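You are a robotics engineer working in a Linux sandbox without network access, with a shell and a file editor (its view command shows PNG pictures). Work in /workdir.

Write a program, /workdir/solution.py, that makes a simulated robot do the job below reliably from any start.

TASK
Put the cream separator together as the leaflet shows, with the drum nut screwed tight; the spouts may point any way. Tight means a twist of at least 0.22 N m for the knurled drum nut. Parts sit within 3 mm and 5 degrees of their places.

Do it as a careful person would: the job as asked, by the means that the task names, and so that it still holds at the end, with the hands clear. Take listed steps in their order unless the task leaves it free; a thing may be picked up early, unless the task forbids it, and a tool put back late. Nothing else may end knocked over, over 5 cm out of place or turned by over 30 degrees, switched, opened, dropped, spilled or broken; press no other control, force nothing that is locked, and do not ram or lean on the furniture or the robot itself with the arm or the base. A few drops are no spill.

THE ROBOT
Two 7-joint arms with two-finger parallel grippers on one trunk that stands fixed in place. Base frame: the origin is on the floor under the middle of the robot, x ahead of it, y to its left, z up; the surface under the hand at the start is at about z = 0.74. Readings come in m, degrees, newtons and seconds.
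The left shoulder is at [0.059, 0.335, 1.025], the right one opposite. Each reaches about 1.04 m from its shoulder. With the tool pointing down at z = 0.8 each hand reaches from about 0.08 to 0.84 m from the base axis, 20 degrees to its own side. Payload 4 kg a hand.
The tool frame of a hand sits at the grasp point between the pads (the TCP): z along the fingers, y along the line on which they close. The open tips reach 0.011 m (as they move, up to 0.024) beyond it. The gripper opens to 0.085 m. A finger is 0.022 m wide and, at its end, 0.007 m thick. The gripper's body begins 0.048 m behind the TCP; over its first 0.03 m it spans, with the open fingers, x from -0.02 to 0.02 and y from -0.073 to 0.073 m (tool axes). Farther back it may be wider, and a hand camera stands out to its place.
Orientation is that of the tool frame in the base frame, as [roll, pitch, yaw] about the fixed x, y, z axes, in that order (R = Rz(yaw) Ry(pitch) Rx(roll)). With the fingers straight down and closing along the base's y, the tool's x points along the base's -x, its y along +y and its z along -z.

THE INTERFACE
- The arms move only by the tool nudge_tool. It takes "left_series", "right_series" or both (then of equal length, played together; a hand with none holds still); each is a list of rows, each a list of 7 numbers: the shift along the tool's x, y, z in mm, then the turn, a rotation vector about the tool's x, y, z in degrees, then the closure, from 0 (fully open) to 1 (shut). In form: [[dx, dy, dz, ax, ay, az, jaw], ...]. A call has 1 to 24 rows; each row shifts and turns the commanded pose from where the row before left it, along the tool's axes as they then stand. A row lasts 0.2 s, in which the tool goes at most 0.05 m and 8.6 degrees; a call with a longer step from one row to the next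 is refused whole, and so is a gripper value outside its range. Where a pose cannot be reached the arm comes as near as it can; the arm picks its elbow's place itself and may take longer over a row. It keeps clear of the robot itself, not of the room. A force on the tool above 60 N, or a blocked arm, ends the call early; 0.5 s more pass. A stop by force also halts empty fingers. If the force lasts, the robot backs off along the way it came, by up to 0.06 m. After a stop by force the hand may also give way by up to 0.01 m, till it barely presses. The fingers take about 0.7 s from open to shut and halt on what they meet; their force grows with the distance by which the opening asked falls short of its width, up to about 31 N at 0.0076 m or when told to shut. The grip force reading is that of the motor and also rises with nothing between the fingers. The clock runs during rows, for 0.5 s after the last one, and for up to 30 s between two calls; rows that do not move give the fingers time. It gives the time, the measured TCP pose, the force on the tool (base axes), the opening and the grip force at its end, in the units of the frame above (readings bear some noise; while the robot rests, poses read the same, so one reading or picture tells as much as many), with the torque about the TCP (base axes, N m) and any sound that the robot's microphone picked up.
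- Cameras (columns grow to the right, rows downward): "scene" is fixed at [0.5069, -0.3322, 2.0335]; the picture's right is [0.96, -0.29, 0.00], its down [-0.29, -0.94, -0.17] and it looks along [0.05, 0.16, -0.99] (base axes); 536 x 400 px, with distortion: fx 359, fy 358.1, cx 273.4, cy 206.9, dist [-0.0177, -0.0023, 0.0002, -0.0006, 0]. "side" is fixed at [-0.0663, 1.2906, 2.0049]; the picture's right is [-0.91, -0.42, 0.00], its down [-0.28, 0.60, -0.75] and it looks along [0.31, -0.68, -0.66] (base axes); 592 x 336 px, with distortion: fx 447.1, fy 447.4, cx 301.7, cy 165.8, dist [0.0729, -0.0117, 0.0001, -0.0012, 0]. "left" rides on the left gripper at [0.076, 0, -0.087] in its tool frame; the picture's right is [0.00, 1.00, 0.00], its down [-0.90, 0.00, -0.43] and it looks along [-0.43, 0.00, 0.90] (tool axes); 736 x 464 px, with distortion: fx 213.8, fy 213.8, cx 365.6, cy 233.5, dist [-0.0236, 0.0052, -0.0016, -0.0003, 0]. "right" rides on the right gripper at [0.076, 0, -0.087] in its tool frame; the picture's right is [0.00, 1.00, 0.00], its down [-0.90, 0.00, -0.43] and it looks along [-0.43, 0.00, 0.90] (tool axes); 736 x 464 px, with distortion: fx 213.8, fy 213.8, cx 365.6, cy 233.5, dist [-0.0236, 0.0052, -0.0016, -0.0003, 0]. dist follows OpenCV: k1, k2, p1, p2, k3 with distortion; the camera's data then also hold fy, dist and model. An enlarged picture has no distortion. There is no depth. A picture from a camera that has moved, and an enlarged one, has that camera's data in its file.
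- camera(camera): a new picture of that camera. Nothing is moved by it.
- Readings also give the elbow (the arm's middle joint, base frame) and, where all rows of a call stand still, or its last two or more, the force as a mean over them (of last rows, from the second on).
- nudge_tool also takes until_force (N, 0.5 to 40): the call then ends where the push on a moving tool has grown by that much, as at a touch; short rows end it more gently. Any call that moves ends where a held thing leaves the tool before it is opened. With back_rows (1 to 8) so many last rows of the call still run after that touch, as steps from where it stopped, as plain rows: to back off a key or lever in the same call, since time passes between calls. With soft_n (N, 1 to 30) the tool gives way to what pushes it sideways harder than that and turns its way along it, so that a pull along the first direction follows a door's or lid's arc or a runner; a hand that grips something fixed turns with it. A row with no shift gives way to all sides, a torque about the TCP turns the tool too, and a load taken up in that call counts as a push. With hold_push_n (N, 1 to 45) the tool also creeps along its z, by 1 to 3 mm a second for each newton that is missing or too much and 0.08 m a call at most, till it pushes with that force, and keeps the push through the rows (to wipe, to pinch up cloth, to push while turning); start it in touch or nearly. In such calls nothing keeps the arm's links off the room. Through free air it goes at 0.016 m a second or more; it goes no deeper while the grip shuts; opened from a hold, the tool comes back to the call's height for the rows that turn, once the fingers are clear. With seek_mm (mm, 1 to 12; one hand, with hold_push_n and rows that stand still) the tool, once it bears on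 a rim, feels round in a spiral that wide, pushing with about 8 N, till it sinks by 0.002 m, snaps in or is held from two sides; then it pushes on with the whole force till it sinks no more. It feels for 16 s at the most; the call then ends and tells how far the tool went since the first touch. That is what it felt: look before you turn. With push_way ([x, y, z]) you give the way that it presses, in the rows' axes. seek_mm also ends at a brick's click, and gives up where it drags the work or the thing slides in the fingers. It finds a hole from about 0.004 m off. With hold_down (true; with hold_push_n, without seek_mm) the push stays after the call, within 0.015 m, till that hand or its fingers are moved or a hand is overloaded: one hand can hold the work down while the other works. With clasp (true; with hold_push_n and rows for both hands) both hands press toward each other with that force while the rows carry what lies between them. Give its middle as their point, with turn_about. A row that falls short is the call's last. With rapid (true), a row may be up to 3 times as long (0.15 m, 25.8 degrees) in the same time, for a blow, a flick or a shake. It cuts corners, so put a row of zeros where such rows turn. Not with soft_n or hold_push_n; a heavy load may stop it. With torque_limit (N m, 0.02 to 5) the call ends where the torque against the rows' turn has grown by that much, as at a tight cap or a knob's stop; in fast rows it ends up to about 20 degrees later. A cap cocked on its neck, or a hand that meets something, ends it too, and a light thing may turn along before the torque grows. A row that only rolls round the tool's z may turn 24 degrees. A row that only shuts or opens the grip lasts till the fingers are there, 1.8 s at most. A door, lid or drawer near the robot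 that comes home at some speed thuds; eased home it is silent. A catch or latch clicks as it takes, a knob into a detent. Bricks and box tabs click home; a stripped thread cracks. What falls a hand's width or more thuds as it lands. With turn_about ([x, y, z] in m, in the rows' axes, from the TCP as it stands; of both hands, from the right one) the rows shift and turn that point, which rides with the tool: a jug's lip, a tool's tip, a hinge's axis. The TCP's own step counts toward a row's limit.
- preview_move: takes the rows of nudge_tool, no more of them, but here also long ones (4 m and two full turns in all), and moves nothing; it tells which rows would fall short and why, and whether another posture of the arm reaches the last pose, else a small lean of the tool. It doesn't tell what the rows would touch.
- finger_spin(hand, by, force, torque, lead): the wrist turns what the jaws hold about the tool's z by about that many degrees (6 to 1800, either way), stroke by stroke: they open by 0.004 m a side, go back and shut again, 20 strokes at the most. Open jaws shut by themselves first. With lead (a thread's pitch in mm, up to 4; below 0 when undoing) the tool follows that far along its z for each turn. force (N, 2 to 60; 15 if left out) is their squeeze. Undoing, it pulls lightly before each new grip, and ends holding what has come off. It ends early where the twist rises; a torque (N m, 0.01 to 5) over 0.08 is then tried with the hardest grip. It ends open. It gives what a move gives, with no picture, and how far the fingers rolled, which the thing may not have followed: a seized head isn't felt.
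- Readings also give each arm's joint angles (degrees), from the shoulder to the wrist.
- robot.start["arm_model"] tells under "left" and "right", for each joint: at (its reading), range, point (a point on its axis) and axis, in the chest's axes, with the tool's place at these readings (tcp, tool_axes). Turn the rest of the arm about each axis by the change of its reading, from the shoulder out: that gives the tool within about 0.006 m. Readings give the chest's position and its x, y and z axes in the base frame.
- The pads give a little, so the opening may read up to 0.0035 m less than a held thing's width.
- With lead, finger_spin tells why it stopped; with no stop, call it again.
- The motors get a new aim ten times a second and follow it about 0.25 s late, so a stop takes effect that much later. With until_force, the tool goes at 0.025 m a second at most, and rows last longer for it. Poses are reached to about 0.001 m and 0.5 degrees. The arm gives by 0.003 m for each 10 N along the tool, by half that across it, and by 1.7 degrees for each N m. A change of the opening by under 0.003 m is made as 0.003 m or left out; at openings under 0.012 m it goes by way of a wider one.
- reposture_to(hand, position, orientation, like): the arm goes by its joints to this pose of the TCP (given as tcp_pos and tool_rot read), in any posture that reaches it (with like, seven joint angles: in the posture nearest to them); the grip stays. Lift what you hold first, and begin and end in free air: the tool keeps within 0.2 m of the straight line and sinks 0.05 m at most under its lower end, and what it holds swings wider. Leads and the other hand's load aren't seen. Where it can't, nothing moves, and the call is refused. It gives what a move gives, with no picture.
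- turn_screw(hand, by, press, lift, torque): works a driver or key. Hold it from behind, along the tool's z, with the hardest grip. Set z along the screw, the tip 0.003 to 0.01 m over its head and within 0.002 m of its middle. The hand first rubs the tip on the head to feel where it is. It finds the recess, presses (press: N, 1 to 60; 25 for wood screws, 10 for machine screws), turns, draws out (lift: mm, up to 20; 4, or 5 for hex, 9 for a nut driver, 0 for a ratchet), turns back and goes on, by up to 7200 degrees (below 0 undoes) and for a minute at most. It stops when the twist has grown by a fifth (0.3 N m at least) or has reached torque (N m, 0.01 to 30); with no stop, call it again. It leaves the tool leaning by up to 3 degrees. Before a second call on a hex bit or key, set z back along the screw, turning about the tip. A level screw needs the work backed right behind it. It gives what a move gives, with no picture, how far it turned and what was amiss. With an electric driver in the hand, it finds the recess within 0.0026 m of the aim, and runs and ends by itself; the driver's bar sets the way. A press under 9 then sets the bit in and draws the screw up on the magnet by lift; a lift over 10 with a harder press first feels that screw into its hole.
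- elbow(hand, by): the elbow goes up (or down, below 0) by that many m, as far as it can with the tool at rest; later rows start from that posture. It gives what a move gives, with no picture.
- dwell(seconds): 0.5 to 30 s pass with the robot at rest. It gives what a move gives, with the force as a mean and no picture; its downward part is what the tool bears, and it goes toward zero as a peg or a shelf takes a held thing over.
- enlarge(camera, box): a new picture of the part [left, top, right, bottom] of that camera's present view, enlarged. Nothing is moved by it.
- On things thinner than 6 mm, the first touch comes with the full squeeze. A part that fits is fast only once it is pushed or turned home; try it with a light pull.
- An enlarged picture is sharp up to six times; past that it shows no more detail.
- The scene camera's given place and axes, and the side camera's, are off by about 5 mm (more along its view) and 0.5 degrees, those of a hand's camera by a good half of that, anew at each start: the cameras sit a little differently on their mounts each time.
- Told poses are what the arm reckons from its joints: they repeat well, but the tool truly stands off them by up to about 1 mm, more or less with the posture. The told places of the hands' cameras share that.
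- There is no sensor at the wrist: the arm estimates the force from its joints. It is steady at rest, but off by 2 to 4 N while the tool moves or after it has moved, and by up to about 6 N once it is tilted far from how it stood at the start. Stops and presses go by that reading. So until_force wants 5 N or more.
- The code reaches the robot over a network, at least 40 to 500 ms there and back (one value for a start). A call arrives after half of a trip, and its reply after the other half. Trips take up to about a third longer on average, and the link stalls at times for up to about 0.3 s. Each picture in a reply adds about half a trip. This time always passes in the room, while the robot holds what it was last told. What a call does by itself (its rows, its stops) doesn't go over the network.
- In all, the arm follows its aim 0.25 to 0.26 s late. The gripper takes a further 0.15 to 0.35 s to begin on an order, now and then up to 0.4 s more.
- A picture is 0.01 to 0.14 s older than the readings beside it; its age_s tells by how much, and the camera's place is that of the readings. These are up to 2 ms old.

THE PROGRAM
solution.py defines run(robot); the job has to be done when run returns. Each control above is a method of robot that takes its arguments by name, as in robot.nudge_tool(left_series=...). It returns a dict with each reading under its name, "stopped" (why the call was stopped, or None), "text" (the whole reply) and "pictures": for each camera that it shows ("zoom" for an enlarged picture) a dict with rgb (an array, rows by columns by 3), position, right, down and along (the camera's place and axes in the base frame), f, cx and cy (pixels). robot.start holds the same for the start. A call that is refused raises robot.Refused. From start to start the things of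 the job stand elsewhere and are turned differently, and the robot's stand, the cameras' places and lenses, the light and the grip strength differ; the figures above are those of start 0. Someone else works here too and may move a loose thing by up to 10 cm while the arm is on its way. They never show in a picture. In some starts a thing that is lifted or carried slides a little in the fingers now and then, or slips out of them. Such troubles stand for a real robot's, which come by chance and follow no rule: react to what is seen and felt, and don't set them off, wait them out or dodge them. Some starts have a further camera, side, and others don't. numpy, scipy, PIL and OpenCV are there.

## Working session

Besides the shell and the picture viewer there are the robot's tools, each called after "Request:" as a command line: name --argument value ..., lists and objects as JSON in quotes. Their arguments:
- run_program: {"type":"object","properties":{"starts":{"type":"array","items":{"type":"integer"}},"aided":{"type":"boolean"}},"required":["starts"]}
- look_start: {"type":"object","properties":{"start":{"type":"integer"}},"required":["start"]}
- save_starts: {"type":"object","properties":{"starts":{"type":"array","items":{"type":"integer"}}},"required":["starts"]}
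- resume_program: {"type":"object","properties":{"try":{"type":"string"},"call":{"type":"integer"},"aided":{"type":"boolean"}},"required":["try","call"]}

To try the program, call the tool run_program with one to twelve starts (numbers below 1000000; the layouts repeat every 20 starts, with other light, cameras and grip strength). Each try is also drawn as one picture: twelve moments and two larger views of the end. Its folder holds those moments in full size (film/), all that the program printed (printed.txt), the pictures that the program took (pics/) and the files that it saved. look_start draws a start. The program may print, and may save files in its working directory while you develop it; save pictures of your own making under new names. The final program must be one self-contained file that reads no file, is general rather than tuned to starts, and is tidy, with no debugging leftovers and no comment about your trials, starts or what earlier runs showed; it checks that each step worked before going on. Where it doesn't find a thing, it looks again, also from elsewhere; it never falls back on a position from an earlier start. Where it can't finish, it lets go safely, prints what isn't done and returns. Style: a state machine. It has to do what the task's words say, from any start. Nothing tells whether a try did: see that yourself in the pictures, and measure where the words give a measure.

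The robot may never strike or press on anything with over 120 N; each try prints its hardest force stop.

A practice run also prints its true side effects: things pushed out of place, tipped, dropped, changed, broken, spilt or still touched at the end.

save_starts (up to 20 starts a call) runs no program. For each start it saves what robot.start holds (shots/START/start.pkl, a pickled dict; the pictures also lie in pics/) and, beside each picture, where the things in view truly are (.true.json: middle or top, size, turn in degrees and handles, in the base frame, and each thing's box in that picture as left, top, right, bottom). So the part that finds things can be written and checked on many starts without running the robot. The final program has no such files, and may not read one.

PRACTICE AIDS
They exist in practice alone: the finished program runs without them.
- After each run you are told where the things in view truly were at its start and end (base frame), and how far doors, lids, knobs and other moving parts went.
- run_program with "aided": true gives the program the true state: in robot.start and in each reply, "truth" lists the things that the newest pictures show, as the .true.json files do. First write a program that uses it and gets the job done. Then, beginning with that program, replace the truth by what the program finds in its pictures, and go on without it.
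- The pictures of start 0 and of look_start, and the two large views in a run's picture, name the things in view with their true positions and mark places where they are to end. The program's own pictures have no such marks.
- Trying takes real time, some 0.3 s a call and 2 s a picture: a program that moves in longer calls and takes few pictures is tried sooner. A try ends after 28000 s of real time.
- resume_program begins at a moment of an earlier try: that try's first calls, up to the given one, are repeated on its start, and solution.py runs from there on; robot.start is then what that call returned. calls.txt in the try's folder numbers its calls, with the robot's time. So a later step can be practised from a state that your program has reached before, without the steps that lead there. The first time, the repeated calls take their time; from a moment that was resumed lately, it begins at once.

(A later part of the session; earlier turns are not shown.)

View /workdir/dev/m1.png

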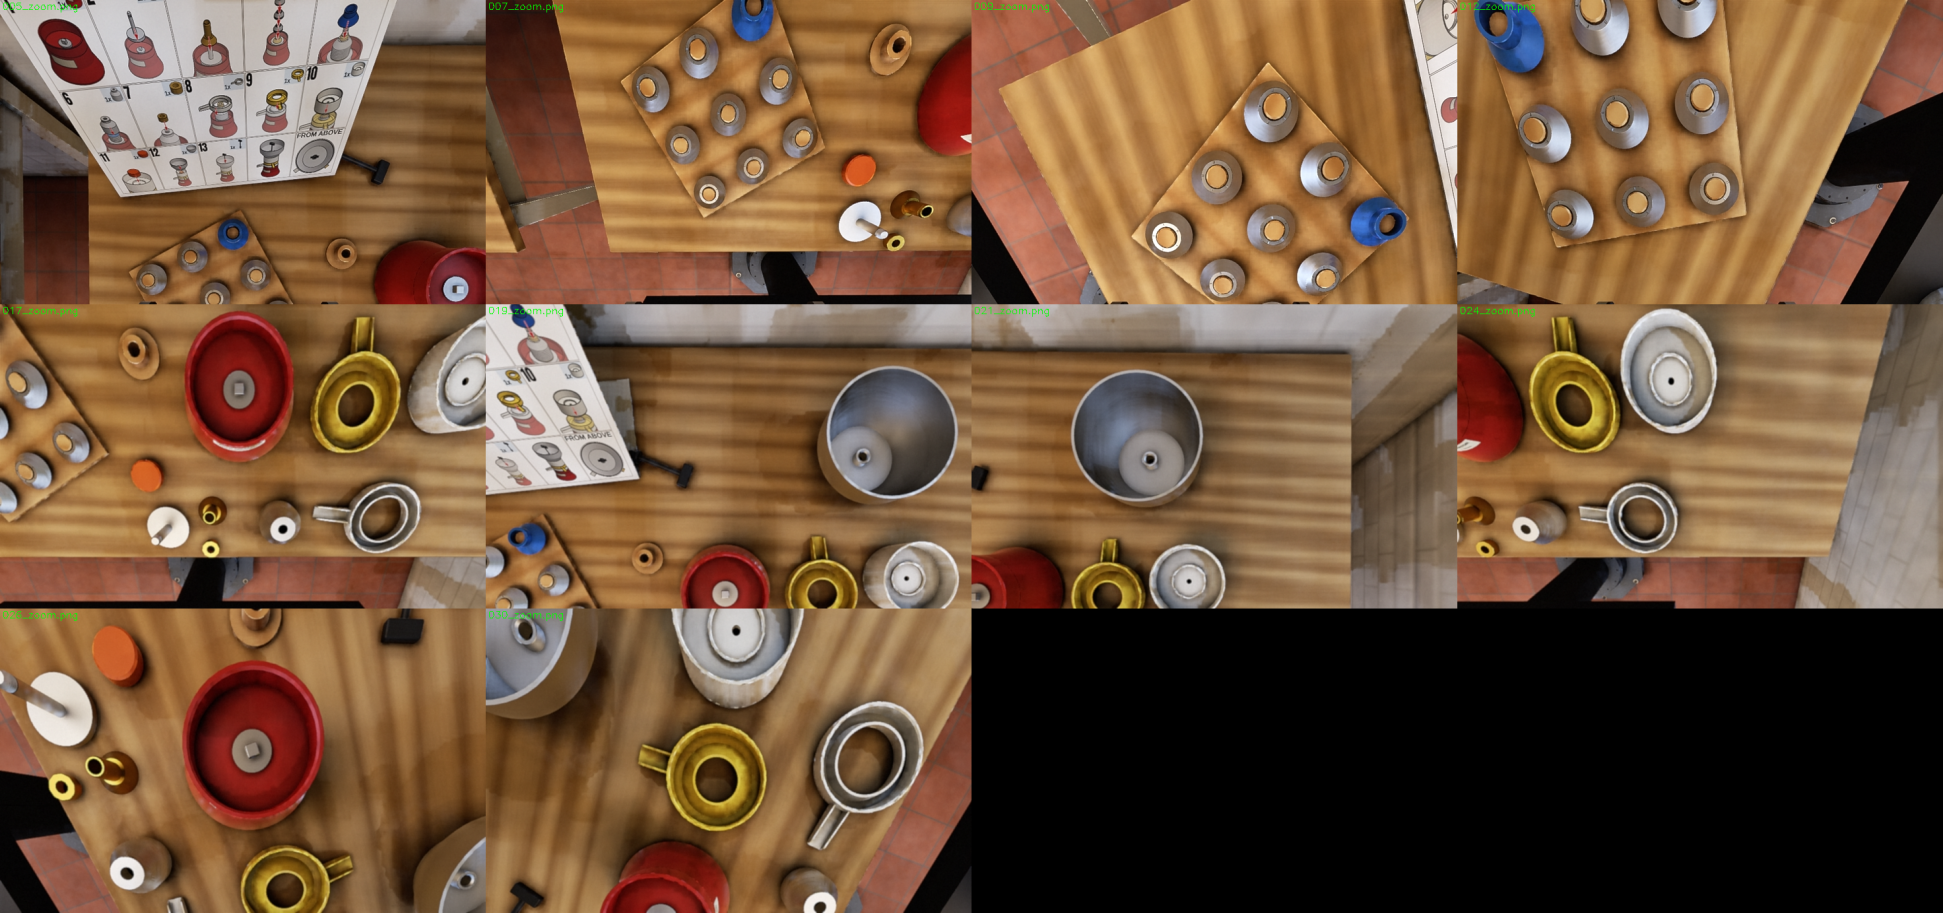

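```bash
cd /workdir && ls && ls src dev runs && cat src/10_geom.py && cat src/20_arm.py
```

```text
dev
pics
runs
shots
solution.py
src
start0
dev:
V_blue.pkl
V_chamber.pkl
V_dbase.pkl
V_disc.pkl
V_dist.pkl
V_hood.pkl
V_motor.pkl
V_white.pkl
V_yellow.pkl
alltruth.py
c10l.npy
c10r.npy
cal1.py
cal2.py
cam.py
lib0.py
m1.png
m2.png
meas.py
mont.py
rz.py
rz2.py
rz3.py
side.py
t1.py

runs:
002_start10
003_start10
004_start10
005_start10
006_start10
007_start18
007_start2

src:
10_geom.py
20_arm.py
"""Puts the cream separator together as its leaflet shows.

The hand cameras find every part by fitting its known circular edges. Each part is taken
with the hand, heading and lean that reach both it and the separator, is measured again in
the fingers, is lowered by touch, and is checked on its seat before the next one follows.
Lengths are in metres unless a table says millimetres; angles are in degrees.
"""
import cv2
import numpy as np
from scipy.optimize import least_squares
from scipy.spatial.transform import Rotation

MM = 0.001
TABLE = 0.74
UP = np.array([0.0, 0.0, 1.0])
HANDS = ("left", "right")


class Trouble(Exception):
    """A step did not work; the message says how."""


# ---------------------------------------------------------------- rotations

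def turn(vector):
    """Rotation matrix of a rotation vector given in degrees."""
    return Rotation.from_rotvec(np.radians(vector)).as_matrix()


def turn_vector(matrix):
    return np.degrees(Rotation.from_matrix(matrix).as_rotvec())


def unit(v):
    return v / np.maximum(np.linalg.norm(v, axis=-1, keepdims=True), 1e-12)


def level(heading):
    """Horizontal unit vector(s) that point to a heading."""
    a = np.radians(heading)
    return np.stack([np.cos(a), np.sin(a), np.zeros_like(a)], axis=-1)


def heading_of(v):
    return np.degrees(np.arctan2(v[..., 1], v[..., 0]))


def wrap(angle):
    return (angle + 180.0) % 360.0 - 180.0


def attitude(heading, lean):
    """Tool axes with the camera side to `heading` and the fingers leaning that way."""
    heading, lean = np.broadcast_arrays(np.asarray(heading, float), np.radians(lean))
    out, lean = level(heading), lean[..., None]
    x = out * np.cos(lean) + UP * np.sin(lean)
    z = out * np.sin(lean) - UP * np.cos(lean)
    return np.stack([x, np.cross(z, x), z], axis=-1)


def tool_heading(axes):
    return heading_of(axes[..., 1]) + 90.0


def swing(start, end):
    """The shortest rotation that takes one unit vector to another."""
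    axis = np.cross(start, end)
    return turn(unit(axis) * np.degrees(np.arctan2(np.linalg.norm(axis), start @ end)))


def signed_angle(a, b, axis):
    return np.degrees(np.arctan2((np.cross(a, b) * axis).sum(-1), (a * b).sum(-1)))


# ---------------------------------------------------------------- the arms

UPPER_ARM, FOREARM, WRIST_TO_TCP = 0.4208, 0.3143, 0.3095
FULL_OPENING = 0.085
CAMERA_PLACE = np.array([0.076, 0.0, -0.0866])
CAMERA_AXES = np.array([[0.0, 1.0, 0.0], [-0.9026, 0.0, -0.4305], [-0.4305, 0.0, 0.9026]])


class Arm:
    """One arm: its readings, what it can reach, and its moves."""

    def __init__(self, robot, readings, side):
        self.robot, self.readings, self.side = robot, readings, side
        self.outward = 1.0 if side == "left" else -1.0
        model = robot.start["arm_model"][side]
        self.shoulder = np.add(model["point"][1], robot.start["chest position"])
        self.opening = FULL_OPENING

    def read(self, name):
        return np.array(self.readings[f"{self.side}_{name}"], float)

    @property
    def place(self):
        return self.read("tcp_pos")

    @property
    def axes(self):
        return Rotation.from_euler("xyz", self.read("tool_rot"), degrees=True).as_matrix()

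    @property
    def width(self):
        return float(self.read("grip_width"))

    def posture(self, place, axes):
        """Wrist distance and the three wrist angles of poses taken with the elbow up."""
        along = axes[..., 2]
        span = place - WRIST_TO_TCP * along - self.shoulder
        reach = np.linalg.norm(span, axis=-1, keepdims=True)
        out = span / reach
        hinge = unit(np.cross(UP, out))
        run = (UPPER_ARM ** 2 - FOREARM ** 2 + reach ** 2) / (2 * reach)
        rise = np.sqrt(np.maximum(UPPER_ARM ** 2 - run ** 2, 0.0))
        forearm = unit(span - run * out - rise * np.cross(out, hinge))
        pivot = unit(np.cross(forearm, along))
        bend = np.degrees(np.arccos(np.clip((forearm * along).sum(-1), -1, 1)))
        return (reach[..., 0], signed_angle(hinge, pivot, forearm), bend,
                signed_angle(-pivot, axes[..., 1], along))

    def ease(self, place, axes):
        """Room that poses leave to the arm's limits: below 0 none, from 1 on plenty."""
        reach, twist, bend, roll = self.posture(place, axes)
        return np.min([(0.728 - reach) / 0.035, (reach - 0.262) / 0.05, (113 - bend) / 12,
                       (bend - 14) / 20, (125 - abs(twist)) / 40, (160 - abs(roll)) / 50], axis=0)

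    def winding(self, place, axes):
        """Heading of the tool, counted from the direction in which the arm reaches."""
        wrist = place - WRIST_TO_TCP * axes[..., 2] - self.shoulder
        return wrap(tool_heading(axes) - heading_of(wrist)), heading_of(wrist)

    def line(self, start, end, step=0.045, angle=8.0):
        """Poses from start (left out) to end, turning the way that the wrist allows."""
        (p0, a0), (p1, a1) = start, end
        (w0, b0), (w1, b1) = self.winding(p0, a0), self.winding(p1, a1)
        sweep = (w1 + b1) - (w0 + b0)
        if abs(wrap(sweep)) < 20:
            sweep = wrap(sweep)
        rest = turn_vector(a0.T @ turn(-sweep * UP) @ a1)
        count = int(np.ceil(max(np.linalg.norm(p1 - p0) / step, 1e-6,
                                np.linalg.norm(sweep * (a0.T @ UP) + rest) / angle,
                                np.linalg.norm(sweep * (a1.T @ UP) + rest) / angle)))
        share = np.arange(1, count + 1)[:, None] / count
        axes = turn(share * sweep * UP) @ a0 @ turn(share * rest)
        return list(zip(p0 + share * (p1 - p0), axes))

    def row(self, shift=(0, 0, 0), rotation=(0, 0, 0)):
        closure = np.clip(1 - self.opening / FULL_OPENING, 0, 1)
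        return [float(v) for v in (*np.divide(shift, MM), *rotation, closure)]

    def rows(self, poses):
        p0, a0, rows = self.place, self.axes, []
        for p1, a1 in poses:
            rows.append(self.row(a0.T @ (p1 - p0), turn_vector(a0.T @ a1)))
            p0, a0 = p1, a1
        return rows

    def call(self, control, **arguments):
        reply = getattr(self.robot, control)(**arguments)
        self.readings.update(reply)
        return reply

    def play(self, rows, **options):
        """Runs rows; returns why they were stopped, or None."""
        for first in range(0, len(rows), 24):
            series = {f"{self.side}_series": rows[first:first + 24]}
            stopped = self.call("nudge_tool", **series, **options)["stopped"]
            if stopped:
                return stopped
        return None

    def move(self, *waypoints, step=0.045, **options):
        """Goes through (place, axes) waypoints; returns why it was stopped, or None."""
        poses, last = [], (self.place, self.axes)
        for waypoint in waypoints:
            poses += self.line(last, waypoint, step)
            last = waypoint
        return self.play(self.rows(poses), **options)

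    def grip(self, opening):
        self.opening = opening
        self.play([self.row()])

    def swivel(self):
        """How far the elbow has swung from its highest place."""
        out = unit(self.place - WRIST_TO_TCP * self.axes[:, 2] - self.shoulder)
        elbow = self.read("elbow") - self.shoulder
        top, elbow = UP - out * out[2], elbow - out * (out @ elbow)
        return float(signed_angle(top, elbow, out))
```

```bash
cd /workdir && cat dev/cam.py dev/meas.py dev/mont.py dev/alltruth.py && sed -n '/^def run/,$p' solution.py && ls shots/0 shots/0/pics && cat shots/0/pics/*scene*.true.json | head -60
```

```text
import numpy as np, cv2, json, pickle
def load(path):
    d=json.load(open(path.replace('.png','.json'))); d={k:(np.array(v) if isinstance(v,list) else v) for k,v in d.items()}
    d['rgb']=cv2.imread(path)[:,:,::-1].copy(); return d
def axes(p): return np.array([p['right'],p['down'],p['along']])
def proj(p,P):
    q=(np.atleast_2d(P)-p['position'])@axes(p).T
    x,y=q[:,0]/q[:,2],q[:,1]/q[:,2]
    if 'dist' in p:
        k1,k2,p1,p2,k3=p['dist']; r2=x*x+y*y; g=1+k1*r2+k2*r2*r2+k3*r2**3
        x,y=x*g+2*p1*x*y+p2*(r2+2*x*x), y*g+p1*(r2+2*y*y)+2*p2*x*y
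    return np.c_[p['cx']+p['f']*x,p['cy']+p.get('fy',p['f'])*y]
def ray(p,uv):
    uv=np.atleast_2d(np.array(uv,float))
    K=np.array([[p['f'],0,p['cx']],[0,p.get('fy',p['f']),p['cy']],[0,0,1]])
    n=cv2.undistortPoints(uv[:,None],K,np.array(p.get('dist',np.zeros(5)),float))[:,0]
    return np.c_[n,np.ones(len(n))]@axes(p)
def back(p,uv,z):
    d=ray(p,uv); return p['position']+d*((z-p['position'][2])/d[:,2])[:,None]
def ortho(p,z,x0,x1,y0,y1,res):
    xs=np.arange(x1,x0,-res); ys=np.arange(y1,y0,-res)
    X,Y=np.meshgrid(xs,ys,indexing='ij')
    P=np.c_[X.ravel(),Y.ravel(),np.full(X.size,z)]
    uv=proj(p,P).reshape(*X.shape,2).astype(np.float32)
    return cv2.remap(p['rgb'],uv[...,0],uv[...,1],cv2.INTER_CUBIC)
import sys,pickle; sys.path.insert(0,'dev')
from cam import *; from mont import mont
from scipy.spatial.transform import Rotation as Rot
from scipy.optimize import least_squares
np.set_printoptions(precision=4,suppress=True,linewidth=200)
def corrected(p,c):
    A=axes(p); q=dict(p); q['position']=p['position']+A.T@c[:3]
    A2=Rot.from_rotvec(c[3:]).as_matrix().T@A
    q['right'],q['down'],q['along']=A2; return q
def circ(xy,r,z,n=90,th=None):
    if th is None: th=np.arange(n)*2*np.pi/n
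    return np.c_[xy[0]+r*np.cos(th),xy[1]+r*np.sin(th),np.full(len(th),z)]
def edge(p,P,P2,w):
    if 'g' not in p: p['g']=cv2.GaussianBlur(p['rgb'].astype(np.float32),(0,0),0.8)
    u=proj(p,P); t=proj(p,P2)-u; t/=np.linalg.norm(t,axis=1)[:,None]; n=np.c_[t[:,1],-t[:,0]]
    s=np.arange(-w,w+.01,.5); uv=(u[:,None]+n[:,None]*s[None,:,None]).astype(np.float32)
    v=cv2.remap(p['g'],uv[...,0],uv[...,1],cv2.INTER_CUBIC)
    g=np.linalg.norm(v[:,2:]-v[:,:-2],axis=2); k=np.clip(g.argmax(1),1,g.shape[1]-2); i=np.arange(len(k))
    a,b,c=g[i,k-1],g[i,k],g[i,k+1]; d=np.clip(0.5*(a-c)/np.minimum(a-2*b+c,-1e-6),-1,1)
    off=s[k+1]+d*.5; ok=(b>5)&(b>=a)&(b>=c)&(u[:,0]>w)&(u[:,0]<p['g'].shape[1]-w)&(u[:,1]>w)&(u[:,1]<p['g'].shape[0]-w)
    return u+n*off[:,None],n,ok
def draw(p,xy,circs,sc=1):
    im=cv2.resize(p['rgb'][:,:,::-1],None,fx=sc,fy=sc,interpolation=cv2.INTER_CUBIC)
    for r,z in circs:
        for u in proj(p,circ(xy,r,z,60)): cv2.circle(im,(int(((u[0]+.5)*sc-.5)*16),int(((u[1]+.5)*sc-.5)*16)),12,(0,255,0),-1,cv2.LINE_AA,4)
    return im
def rzmap(views,xy,rs,zs):
    out=[]
    th=np.arange(72)*2*np.pi/72
    for p in views:
        g=cv2.GaussianBlur(p['rgb'].astype(np.float32),(0,0),1.0); gx=cv2.Sobel(g,cv2.CV_32F,1,0)/8; gy=cv2.Sobel(g,cv2.CV_32F,0,1)/8
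        M=np.zeros((len(zs),len(rs)))
        for i,z in enumerate(zs):
            P=np.concatenate([circ(xy,r,z,th=th) for r in rs]); P2=np.concatenate([circ(xy,r,z,th=th+.01) for r in rs])
            u=proj(p,P); t=proj(p,P2)-u; t/=np.linalg.norm(t,axis=1)[:,None]
            u=u.reshape(len(rs),-1,2).astype(np.float32); t=t.reshape(len(rs),-1,2)
            a=cv2.remap(gx,u[...,0],u[...,1],1); b=cv2.remap(gy,u[...,0],u[...,1],1)
            nn=np.linalg.norm(a*t[...,1:]-b*t[...,:1],axis=2); tt=np.linalg.norm(a*t[...,:1]+b*t[...,1:],axis=2)
            e=np.maximum(nn-2*tt,0); M[i]=(e/(e+5)).mean(1)
        out.append(M)
    return np.array(out)
import sys, cv2, numpy as np
def mont(imgs, cols, scale=1.0):
    h=max(i.shape[0] for i in imgs); w=max(i.shape[1] for i in imgs)
    rows=(len(imgs)+cols-1)//cols
    M=np.zeros((rows*h,cols*w,3),np.uint8)
    for k,i in enumerate(imgs):
        M[(k//cols)*h:(k//cols)*h+i.shape[0],(k%cols)*w:(k%cols)*w+i.shape[1]]=i
    if scale!=1: M=cv2.resize(M,None,fx=scale,fy=scale,interpolation=cv2.INTER_AREA if scale<1 else cv2.INTER_CUBIC)
    return M
if __name__=='__main__':
    out=sys.argv[1]; cols=int(sys.argv[2]); sc=float(sys.argv[3])
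    ims=[]
    for f in sys.argv[4:]:
        i=cv2.imread(f); cv2.putText(i,f.split('/')[-1] if 'shots' not in f else f,(3,14),0,0.5,(0,255,0),1); ims.append(i)
    cv2.imwrite(out,mont(ims,cols,sc))
import json,glob,pickle
import numpy as np
for s in range(20):
    d={}
    discs=set()
    for f in glob.glob(f'shots/{s}/pics/*.true.json'):
        for t in json.load(open(f))['things']:
            if t['name']=='cone disc': discs.add(tuple(t['centre']))
            d[t['name']]=t
    st=pickle.load(open(f'shots/{s}/start.pkl','rb'))
    print(s, 'ndisc',len(discs), list(st['pictures']), st['left_tcp_pos'], st['right_tcp_pos'], st['chest position'])
    print('   ', '; '.join(f"{k.split()[-2][:3]}{k.split()[-1][:4]} {v['centre'][0]:.3f},{v['centre'][1]:.3f} y{v['yaw']:.0f} z{v['foot_top_z'][0]:.3f}" for k,v in d.items()))
    if s in (0,1,2,3): print('   ',{k:v['size'] for k,v in d.items()})
def run(robot):
    rd=dict(robot.start); A={h:Arm(robot,rd,h) for h in HANDS}; log=[]
    f=open('out.txt','w')
    def P(*a): print(*a,file=f); f.flush()
    def st(tag):
        for h,a in A.items(): P(tag,h,rd['t'],a.place,a.read('joint angles'),'swivel %.0f'%a.swivel(),np.round(a.posture(a.place,a.axes),2))
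    rd.update(robot.nudge_tool(left_series=[[0,0,0,0,0,-22.5,0]]*8,right_series=[[0,0,0,0,0,22.5,0]]*8)); st('roll')
    def view(h,x,y,z,hd,lean):
        a=A[h]; ax=attitude(hd,lean); s=a.move((np.array([x,y,z])-ax@CAMERA_PLACE,ax))
        if s: P(s)
        if abs(a.swivel())>25: a.call('elbow',hand=h,by=0.2); P('elbow')
        r=robot.enlarge(camera=h,box=[157,0,578,265]); log.append(dict(h=h,pic=r['pictures']['zoom'],truth=r.get('truth')))
        P(h,rd['t'],a.place,a.read('joint angles'),'swivel %.0f'%a.swivel(),np.round(a.posture(a.place,a.axes),2))
    view('left',0.62,0.2,1.21,0,25); view('left',0.5,0.25,1.21,0,0); view('left',0.5,0.3,1.05,70,10);view('left',0.45,0.3,1.05,-70,10)
    A['left'].move((np.array([0.35,0.5,1.1]),attitude(0,0)))
    view('right',0.5,-0.15,1.21,0,0); view('right',0.62,-0.15,1.21,0,25); view('right',0.62,-0.52,1.21,0,25); view('right',0.5,-0.52,1.21,0,0)
    view('right',0.55,-0.2,1.1,70,10); view('right',0.55,-0.3,1.1,-70,10)
    pickle.dump(log,open('log.pkl','wb'))
shots/0:
pics
start.pkl

shots/0/pics:
000_left.json
000_left.png
000_left.true.json
000_right.json
000_right.png
000_right.true.json
000_scene.json
000_scene.png
000_scene.true.json
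000_side.json
000_side.png
000_side.true.json
{"time_s": 0.0, "things": [{"name": "separator motor base", "centre": [0.581, -0.125, 0.796], "size": [0.172, 0.172, 0.112], "yaw": -93.0, "tilt": 0, "foot_top_z": [0.74, 0.852], "box": [251, 186, 298, 233]}, {"name": "drum base", "centre": [0.384, 0.034, 0.787], "size": [0.08, 0.08, 0.093], "yaw": -67.0, "tilt": 0, "foot_top_z": [0.74, 0.833], "box": [198, 174, 220, 195]}, {"name": "brass distributor", "centre": [0.514, 0.076, 0.768], "size": [0.056, 0.053, 0.057], "yaw": 81.0, "tilt": 0, "foot_top_z": [0.74, 0.797], "box": [233, 157, 248, 172]}, {"name": "cone disc", "centre": [0.375, 0.357, 0.771], "size": [0.058, 0.058, 0.017], "yaw": -76.0, "tilt": 0, "foot_top_z": [0.763, 0.78], "box": [176, 97, 191, 111]}, {"name": "cone disc", "centre": [0.396, 0.272, 0.771], "size": [0.058, 0.058, 0.017], "yaw": -76.0, "tilt": 0, "foot_top_z": [0.763, 0.78], "box": [187, 116, 202, 130]}, {"name": "cone disc", "centre": [0.417, 0.186, 0.771], "size": [0.058, 0.058, 0.017], "yaw": -76.0, "tilt": 0, "foot_top_z": [0.763, 0.78], "box": [198, 134, 214, 150]}, {"name": "cone disc", "centre": [0.461, 0.378, 0.771], "size": [0.058, 0.058, 0.017], "yaw": -76.0, "tilt": 0, "foot_top_z": [0.763, 0.78], "box": [196, 88, 210, 100]}, {"name": "cone disc", "centre": [0.481, 0.292, 0.771], "size": [0.058, 0.058, 0.017], "yaw": -76.0, "tilt": 0, "foot_top_z": [0.763, 0.78], "box": [208, 105, 220, 119]}, {"name": "cone disc", "centre": [0.502, 0.207, 0.771], "size": [0.058, 0.058, 0.017], "yaw": -76.0, "tilt": 0, "foot_top_z": [0.763, 0.78], "box": [219, 123, 235, 138]}, {"name": "cone disc", "centre": [0.546, 0.399, 0.771], "size": [0.058, 0.058, 0.017], "yaw": -76.0, "tilt": 0, "foot_top_z": [0.763, 0.78]}, {"name": "cone disc", "centre": [0.567, 0.313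, 0.771], "size": [0.058, 0.058, 0.017], "yaw": -76.0, "tilt": 0, "foot_top_z": [0.763, 0.78], "box": [228, 94, 243, 107]}, {"name": "blue parting cone", "centre": [0.588, 0.228, 0.776], "size": [0.058, 0.058, 0.027], "yaw": -76.0, "tilt": 0, "foot_top_z": [0.763, 0.79], "box": [240, 112, 255, 127]}, {"name": "drum hood", "centre": [0.37, -0.082, 0.774], "size": [0.075, 0.073, 0.068], "yaw": -92.0, "tilt": 0, "foot_top_z": [0.74, 0.808], "box": [202, 203, 220, 226]}, {"name": "white skim spout", "centre": [0.408, -0.544, 0.756], "size": [0.128, 0.189, 0.032], "yaw": -18.0, "tilt": 0, "foot_top_z": [0.74, 0.772], "box": [243, 312, 281, 370]}, {"name": "yellow cream spout", "centre": [0.643, -0.301, 0.756], "size": [0.128, 0.174, 0.032], "yaw": 93.0, "tilt": 0, "foot_top_z": [0.74, 0.772], "box": [281, 235, 329, 272]}, {"name": "float chamber", "centre": [0.613, -0.483, 0.774], "size": [0.128, 0.128, 0.068], "yaw": -90.0, "tilt": 0, "foot_top_z": [0.74, 0.808], "box": [295, 285, 335, 326]}]}
```

View /workdir/start0/pics/000_scene.png

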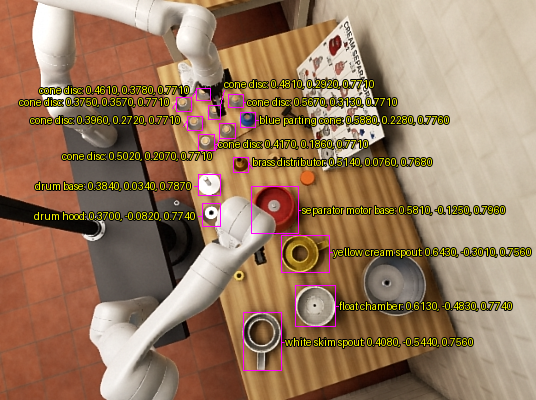

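```bash
cd /workdir && ls runs/007_start18 runs/007_start18/pics runs/003_start10/pics runs/004_start10/pics runs/005_start10/pics runs/006_start10/pics pics | head -150; python3 dev/alltruth.py | cut -c1-420
```

```text
pics:

runs/003_start10/pics:
000_left.json
000_left.png
000_right.json
000_right.png
000_scene.json
000_scene.png
000_side.json
000_side.png
006_zoom.json
006_zoom.png
011_zoom.json
011_zoom.png
015_zoom.json
015_zoom.png
020_zoom.json
020_zoom.png
025_zoom.json
025_zoom.png
030_zoom.json
030_zoom.png
035_zoom.json
035_zoom.png
039_zoom.json
039_zoom.png
044_zoom.json
044_zoom.png
049_zoom.json
049_zoom.png
054_zoom.json
054_zoom.png
059_zoom.json
059_zoom.png

runs/004_start10/pics:
000_left.json
000_left.png
000_right.json
000_right.png
000_scene.json
000_scene.png
000_side.json
000_side.png
006_zoom.json
006_zoom.png
011_zoom.json
011_zoom.png
016_zoom.json
016_zoom.png
021_zoom.json
021_zoom.png
026_zoom.json
026_zoom.png
031_zoom.json
031_zoom.png
035_zoom.json
035_zoom.png
040_zoom.json
040_zoom.png
046_zoom.json
046_zoom.png
051_zoom.json
051_zoom.png
056_zoom.json
056_zoom.png
061_zoom.json
061_zoom.png
066_zoom.json
066_zoom.png

runs/005_start10/pics:
000_left.json
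000_left.png
000_right.json
000_right.png
000_scene.json
000_scene.png
000_side.json
000_side.png
018_right.json
018_right.png
028_zoom.json
028_zoom.png
033_zoom.json
033_zoom.png
036_zoom.json
036_zoom.png
053_zoom.json
053_zoom.png
058_zoom.json
058_zoom.png
061_zoom.json
061_zoom.png
079_zoom.json
079_zoom.png
084_zoom.json
084_zoom.png
086_zoom.json
086_zoom.png
103_zoom.json
103_zoom.png
108_zoom.json
108_zoom.png
110_zoom.json
110_zoom.png
127_zoom.json
127_zoom.png
132_zoom.json
132_zoom.png
134_zoom.json
134_zoom.png
150_zoom.json
150_zoom.png
155_zoom.json
155_zoom.png
157_zoom.json
157_zoom.png
173_zoom.json
173_zoom.png
177_zoom.json
177_zoom.png
180_zoom.json
180_zoom.png

runs/006_start10/pics:
000_left.json
000_left.png
000_right.json
000_right.png
000_scene.json
000_scene.png
000_side.json
000_side.png
007_zoom.json
007_zoom.png
009_zoom.json
009_zoom.png
012_zoom.json
012_zoom.png
014_zoom.json
014_zoom.png
016_zoom.json
016_zoom.png
019_zoom.json
019_zoom.png
021_zoom.json
021_zoom.png
023_zoom.json
0 ndisc 8 ['scene', 'right', 'left', 'side'] [0.5046, 0.2035, 1.0163] [0.4914, -0.2324, 1.0667] [0.0001, -0.0, 1.0248]
    motbase 0.581,-0.125 y-93 z0.740; drubase 0.384,0.034 y-67 z0.740; bradist 0.514,0.076 y81 z0.740; condisc 0.567,0.313 y-76 z0.763; parcone 0.588,0.228 y-76 z0.763; druhood 0.370,-0.082 y-92 z0.740; skispou 0.408,-0.544 y-18 z0.740; crespou 0.643,-0.301 y93 z0.740; flocham 0.613,-0.483 y-90 z0.740
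    {'separator motor base': [0.172, 0.172, 0.112], 'drum base': [0.08, 0.08, 0.093], 'brass distributor': [0.056, 0.053, 0.057], 'cone disc': [0.058, 0.058, 0.017], 'blue parting cone': [0.058, 0.058, 0.027], 'drum hood': [0.075, 0.073, 0.068], 'white skim spout': [0.128, 0.189, 0.032], 'yellow cream spout': [0.128, 0.174, 0.032], 'float chamber': [0.128, 0.128, 0.068]}
1 ndisc 8 ['scene', 'right', 'left', 'side'] [0.4604, 0.288, 1.1182] [0.5325, -0.1106, 1.0267] [-0.0, 0.0002, 1.0248]
    motbase 0.530,-0.050 y-90 z0.740; drubase 0.419,0.115 y30 z0.740; bradist 0.396,-0.216 y97 z0.740; condisc 0.596,0.361 y-84 z0.763; parcone 0.605,0.273 y-84 z0.763; druhood 0.360,-0.008 y179 z0.740; skispou 0.337,-0.379 y174 z0.740; crespou 0.642,-0.275 y74 z0.740; flocham 0.524,-0.483 y-55 z0.740
    {'separator motor base': [0.172, 0.172, 0.112], 'drum base': [0.08, 0.08, 0.093], 'brass distributor': [0.056, 0.053, 0.057], 'cone disc': [0.058, 0.058, 0.017], 'blue parting cone': [0.058, 0.058, 0.027], 'drum hood': [0.075, 0.073, 0.068], 'white skim spout': [0.128, 0.189, 0.032], 'yellow cream spout': [0.128, 0.174, 0.032], 'float chamber': [0.128, 0.128, 0.068]}
2 ndisc 8 ['scene', 'right', 'left', 'side'] [0.4368, 0.1438, 1.0993] [0.4833, -0.2491, 1.0641] [-0.0001, -0.0001, 1.0247]
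    motbase 0.580,-0.150 y-90 z0.740; drubase 0.377,-0.012 y-94 z0.740; bradist 0.407,-0.098 y-92 z0.740; condisc 0.633,0.289 y-61 z0.763; parcone 0.675,0.212 y-61 z0.763; druhood 0.390,-0.225 y105 z0.740; skispou 0.399,-0.388 y175 z0.740; crespou 0.596,-0.330 y91 z0.740; flocham 0.602,-0.482 y-95 z0.740
    {'separator motor base': [0.172, 0.172, 0.112], 'drum base': [0.08, 0.08, 0.093], 'brass distributor': [0.056, 0.053, 0.057], 'cone disc': [0.058, 0.058, 0.017], 'blue parting cone': [0.058, 0.058, 0.027], 'drum hood': [0.075, 0.073, 0.068], 'white skim spout': [0.128, 0.189, 0.032], 'yellow cream spout': [0.128, 0.174, 0.032], 'float chamber': [0.128, 0.128, 0.068]}
3 ndisc 8 ['scene', 'right', 'left', 'side'] [0.5229, 0.1468, 1.0338] [0.3953, -0.2347, 1.1197] [0.0, 0.0001, 1.025]
    motbase 0.613,-0.205 y-5 z0.740; drubase 0.444,-0.022 y-97 z0.740; bradist 0.596,-0.380 y150 z0.740; condisc 0.603,0.206 y-86 z0.763; parcone 0.609,0.118 y-86 z0.763; druhood 0.387,-0.281 y107 z0.740; skispou 0.393,-0.540 y147 z0.740; crespou 0.856,-0.594 y34 z0.740; flocham 0.593,-0.643 y102 z0.740
    {'separator motor base': [0.172, 0.172, 0.112], 'drum base': [0.08, 0.08, 0.093], 'brass distributor': [0.056, 0.053, 0.057], 'cone disc': [0.058, 0.058, 0.017], 'blue parting cone': [0.058, 0.058, 0.027], 'drum hood': [0.075, 0.073, 0.068], 'white skim spout': [0.128, 0.189, 0.032], 'yellow cream spout': [0.128, 0.174, 0.032], 'float chamber': [0.128, 0.128, 0.068]}
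4 ndisc 8 ['scene', 'right', 'left', 'side'] [0.537, 0.0827, 1.0171] [0.5123, -0.4456, 1.057] [0.0, -0.0, 1.0247]
    motbase 0.580,-0.250 y-90 z0.740; drubase 0.382,-0.082 y-89 z0.740; bradist 0.428,-0.190 y99 z0.740; condisc 0.693,0.082 y-88 z0.763; parcone 0.696,-0.006 y-88 z0.763; druhood 0.412,-0.290 y-172 z0.740; skispou 0.387,-0.509 y-166 z0.740; crespou 0.784,-0.369 y172 z0.740; flocham 0.578,-0.663 y84 z0.740
5 ndisc 8 ['scene', 'right', 'left', 'side'] [0.4496, 0.0968, 1.0562] [0.5027, -0.3778, 1.0813] [-0.0, 0.0, 1.0247]
    motbase 0.650,-0.274 y88 z0.740; drubase 0.323,-0.083 y-68 z0.740; bradist 0.417,-0.194 y69 z0.740; condisc 0.463,0.142 y-98 z0.763; parcone 0.451,0.055 y-98 z0.763; druhood 0.402,-0.321 y116 z0.740; skispou 0.281,-0.646 y13 z0.740; crespou 0.499,-0.472 y87 z0.740; flocham 0.516,-0.649 y16 z0.740
6 ndisc 8 ['scene', 'right', 'left', 'side'] [0.4203, 0.1867, 1.0942] [0.4999, -0.2137, 1.0533] [-0.0002, -0.0001, 1.0248]
    motbase 0.707,-0.128 y-175 z0.740; drubase 0.427,-0.060 y-73 z0.740; bradist 0.317,-0.079 y-116 z0.740; condisc 0.512,0.285 y-83 z0.763; parcone 0.523,0.197 y-83 z0.763; druhood 0.426,-0.205 y171 z0.740; skispou 0.369,-0.468 y-177 z0.740; crespou 0.582,-0.341 y85 z0.740; flocham 0.534,-0.542 y91 z0.740
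7 ndisc 8 ['scene', 'right', 'left', 'side'] [0.54, 0.0615, 1.1193] [0.4803, -0.4034, 1.0594] [-0.0, 0.0001, 1.0248]
    motbase 0.503,-0.212 y175 z0.740; drubase 0.419,-0.020 y-99 z0.740; bradist 0.321,-0.163 y-146 z0.740; condisc 0.621,0.183 y-101 z0.763; parcone 0.604,0.097 y-101 z0.763; druhood 0.322,-0.290 y-78 z0.740; skispou 0.354,-0.505 y37 z0.740; crespou 0.575,-0.418 y94 z0.740; flocham 0.556,-0.603 y-88 z0.740
8 ndisc 8 ['scene', 'right', 'left', 'side'] [0.4532, 0.0793, 1.0972] [0.4009, -0.2257, 1.1023] [-0.0, 0.0001, 1.0248]
    motbase 0.501,-0.173 y-75 z0.740; drubase 0.325,0.036 y-74 z0.740; bradist 0.259,-0.080 y40 z0.740; condisc 0.515,0.241 y-101 z0.763; parcone 0.498,0.154 y-101 z0.763; druhood 0.321,-0.233 y128 z0.740; skispou 0.323,-0.453 y-5 z0.740; crespou 0.743,-0.229 y96 z0.740; flocham 0.503,-0.479 y103 z0.740
9 ndisc 8 ['scene', 'right', 'left', 'side'] [0.4971, 0.2181, 1.0472] [0.4907, -0.2349, 1.0609] [0.0, 0.0001, 1.0248]
    motbase 0.536,-0.186 y-179 z0.740; drubase 0.431,-0.027 y166 z0.740; bradist 0.296,-0.093 y-121 z0.740; condisc 0.524,0.231 y-97 z0.763; parcone 0.514,0.143 y-97 z0.763; druhood 0.301,-0.248 y-99 z0.740; skispou 0.485,-0.388 y-1 z0.740; crespou 0.761,-0.195 y-178 z0.740; flocham 0.523,-0.627 y-4 z0.740
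10 ndisc 8 ['scene', 'right', 'left', 'side'] [0.4363, 0.1447, 1.1216] [0.4482, -0.3073, 1.0714] [0.0, -0.0001, 1.0248]
    motbase 0.629,-0.207 y-95 z0.740; drubase 0.445,-0.035 y-167 z0.740; bradist 0.451,-0.217 y-155 z0.740; condisc 0.647,0.191 y-79 z0.763; parcone 0.663,0.104 y-79 z0.763; druhood 0.696,-0.409 y-69 z0.740; skispou 0.462,-0.420 y0 z0.740; crespou 0.891,-0.319 y157 z0.740; flocham 0.663,-0.639 y65 z0.740
11 ndisc 8 ['scene', 'right', 'left', 'side'] [0.506, 0.1979, 1.0169] [0.4145, -0.1998, 1.0994] [-0.0, 0.0, 1.0248]
    motbase 0.572,-0.093 y-89 z0.740; drubase 0.382,0.051 y46 z0.740; bradist 0.424,-0.057 y-102 z0.740; condisc 0.579,0.265 y-107 z0.763; parcone 0.553,0.180 y-107 z0.763; druhood 0.387,-0.196 y-21 z0.740; skispou 0.415,-0.434 y-13 z0.740; crespou 0.623,-0.300 y90 z0.740; flocham 0.583,-0.450 y95 z0.740
12 ndisc 8 ['scene', 'right', 'left', 'side'] [0.3761, 0.0104, 1.0404] [0.4227, -0.3418, 1.098] [0.0001, 0.0001, 1.0246]
    motbase 0.533,-0.275 y3 z0.740; drubase 0.384,-0.088 y-95 z0.740; bradist 0.487,-0.134 y-91 z0.740; condisc 0.569,0.122 y-84 z0.763; parcone 0.578,0.034 y-84 z0.763; druhood 0.380,-0.269 y98 z0.740; skispou 0.398,-0.627 y-32 z0.740; crespou 0.625,-0.465 y91 z0.740; flocham 0.590,-0.643 y-89 z0.740
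13 ndisc 8 ['scene', 'right', 'left', 'side'] [0.4056, 0.2176, 1.0892] [0.486, -0.2426, 1.0474] [-0.0001, -0.0, 1.0245]
    motbase 0.535,-0.103 y-89 z0.740; drubase 0.360,0.055 y-90 z0.740; bradist 0.376,-0.039 y152 z0.740; condisc 0.532,0.238 y-95 z0.763; parcone 0.525,0.151 y-95 z0.763; druhood 0.359,-0.139 y23 z0.740; skispou 0.380,-0.411 y-177 z0.740; crespou 0.659,-0.271 y90 z0.740; flocham 0.531,-0.462 y-89 z0.740
14 ndisc 8 ['scene', 'right', 'left', 'side'] [0.4473, 0.1059, 1.1027] [0.4375, -0.3228, 1.0991] [-0.0, 0.0001, 1.0249]
    motbase 0.480,-0.200 y-90 z0.740; drubase 0.287,-0.073 y11 z0.740; bradist 0.380,-0.337 y52 z0.740; condisc 0.488,0.169 y-78 z0.763; parcone 0.507,0.083 y-78 z0.763; druhood 0.324,-0.217 y36 z0.740; skispou 0.291,-0.545 y-17 z0.740; crespou 0.530,-0.423 y98 z0.740; flocham 0.490,-0.590 y-89 z0.740
15 ndisc 8 ['scene', 'right', 'left', 'side'] [0.4538, 0.0741, 1.047] [0.4385, -0.322, 1.0948] [-0.0001, 0.0, 1.0249]
    motbase 0.763,-0.317 y-97 z0.740; drubase 0.280,-0.080 y-78 z0.740; bradist 0.417,-0.221 y85 z0.740; condisc 0.475,0.124 y-104 z0.763; parcone 0.455,0.039 y-104 z0.763; druhood 0.307,-0.192 y-77 z0.740; skispou 0.310,-0.537 y-8 z0.740; crespou 0.506,-0.455 y88 z0.740; flocham 0.537,-0.633 y-51 z0.740
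16 ndisc 8 ['scene', 'right', 'left', 'side'] [0.4562, 0.0543, 1.0197] [0.466, -0.2799, 1.0249] [-0.0001, -0.0001, 1.0248]
    motbase 0.470,-0.239 y-93 z0.740; drubase 0.301,-0.045 y-72 z0.740; bradist 0.300,-0.150 y-90 z0.740; condisc 0.554,0.157 y-100 z0.763; parcone 0.540,0.070 y-100 z0.763; druhood 0.310,-0.291 y-45 z0.740; skispou 0.320,-0.465 y-3 z0.740; crespou 0.696,-0.317 y-22 z0.740; flocham 0.485,-0.548 y-89 z0.740
17 ndisc 8 ['scene', 'right', 'left', 'side'] [0.443, 0.122, 1.1028] [0.4157, -0.1969, 1.1106] [-0.0001, -0.0001, 1.0247]
    motbase 0.480,-0.200 y-90 z0.740; drubase 0.317,-0.048 y-108 z0.740; bradist 0.282,-0.148 y-93 z0.740; condisc 0.459,0.158 y-89 z0.763; parcone 0.460,0.070 y-89 z0.763; druhood 0.292,-0.235 y5 z0.740; skispou 0.341,-0.485 y170 z0.740; crespou 0.539,-0.427 y179 z0.740; flocham 0.542,-0.608 y90 z0.740
18 ndisc 8 ['scene', 'right', 'left', 'side'] [0.498, 0.2177, 1.0173] [0.4203, -0.187, 1.0882] [0.0, 0.0002, 1.0245]
    motbase 0.768,-0.138 y19 z0.740; drubase 0.353,0.019 y-102 z0.740; bradist 0.360,-0.163 y126 z0.740; condisc 0.530,0.230 y-100 z0.763; parcone 0.515,0.143 y-100 z0.763; druhood 0.516,-0.192 y6 z0.740; skispou 0.377,-0.474 y-2 z0.740; crespou 0.592,-0.356 y88 z0.740; flocham 0.547,-0.520 y-102 z0.740
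19 ndisc 8 ['scene', 'right', 'left', 'side'] [0.4668, 0.2785, 1.074] [0.441, -0.1291, 1.0892] [0.0001, 0.0, 1.0247]
    motbase 0.527,-0.164 y-167 z0.740; drubase 0.378,0.049 y-84 z0.740; bradist 0.327,-0.058 y0 z0.740; condisc 0.548,0.250 y-90 z0.763; parcone 0.548,0.162 y-90 z0.763; druhood 0.325,-0.242 y15 z0.740; skispou 0.337,-0.507 y-30 z0.740; crespou 0.784,-0.156 y136 z0.740; flocham 0.554,-0.512 y-81 z0.740
```

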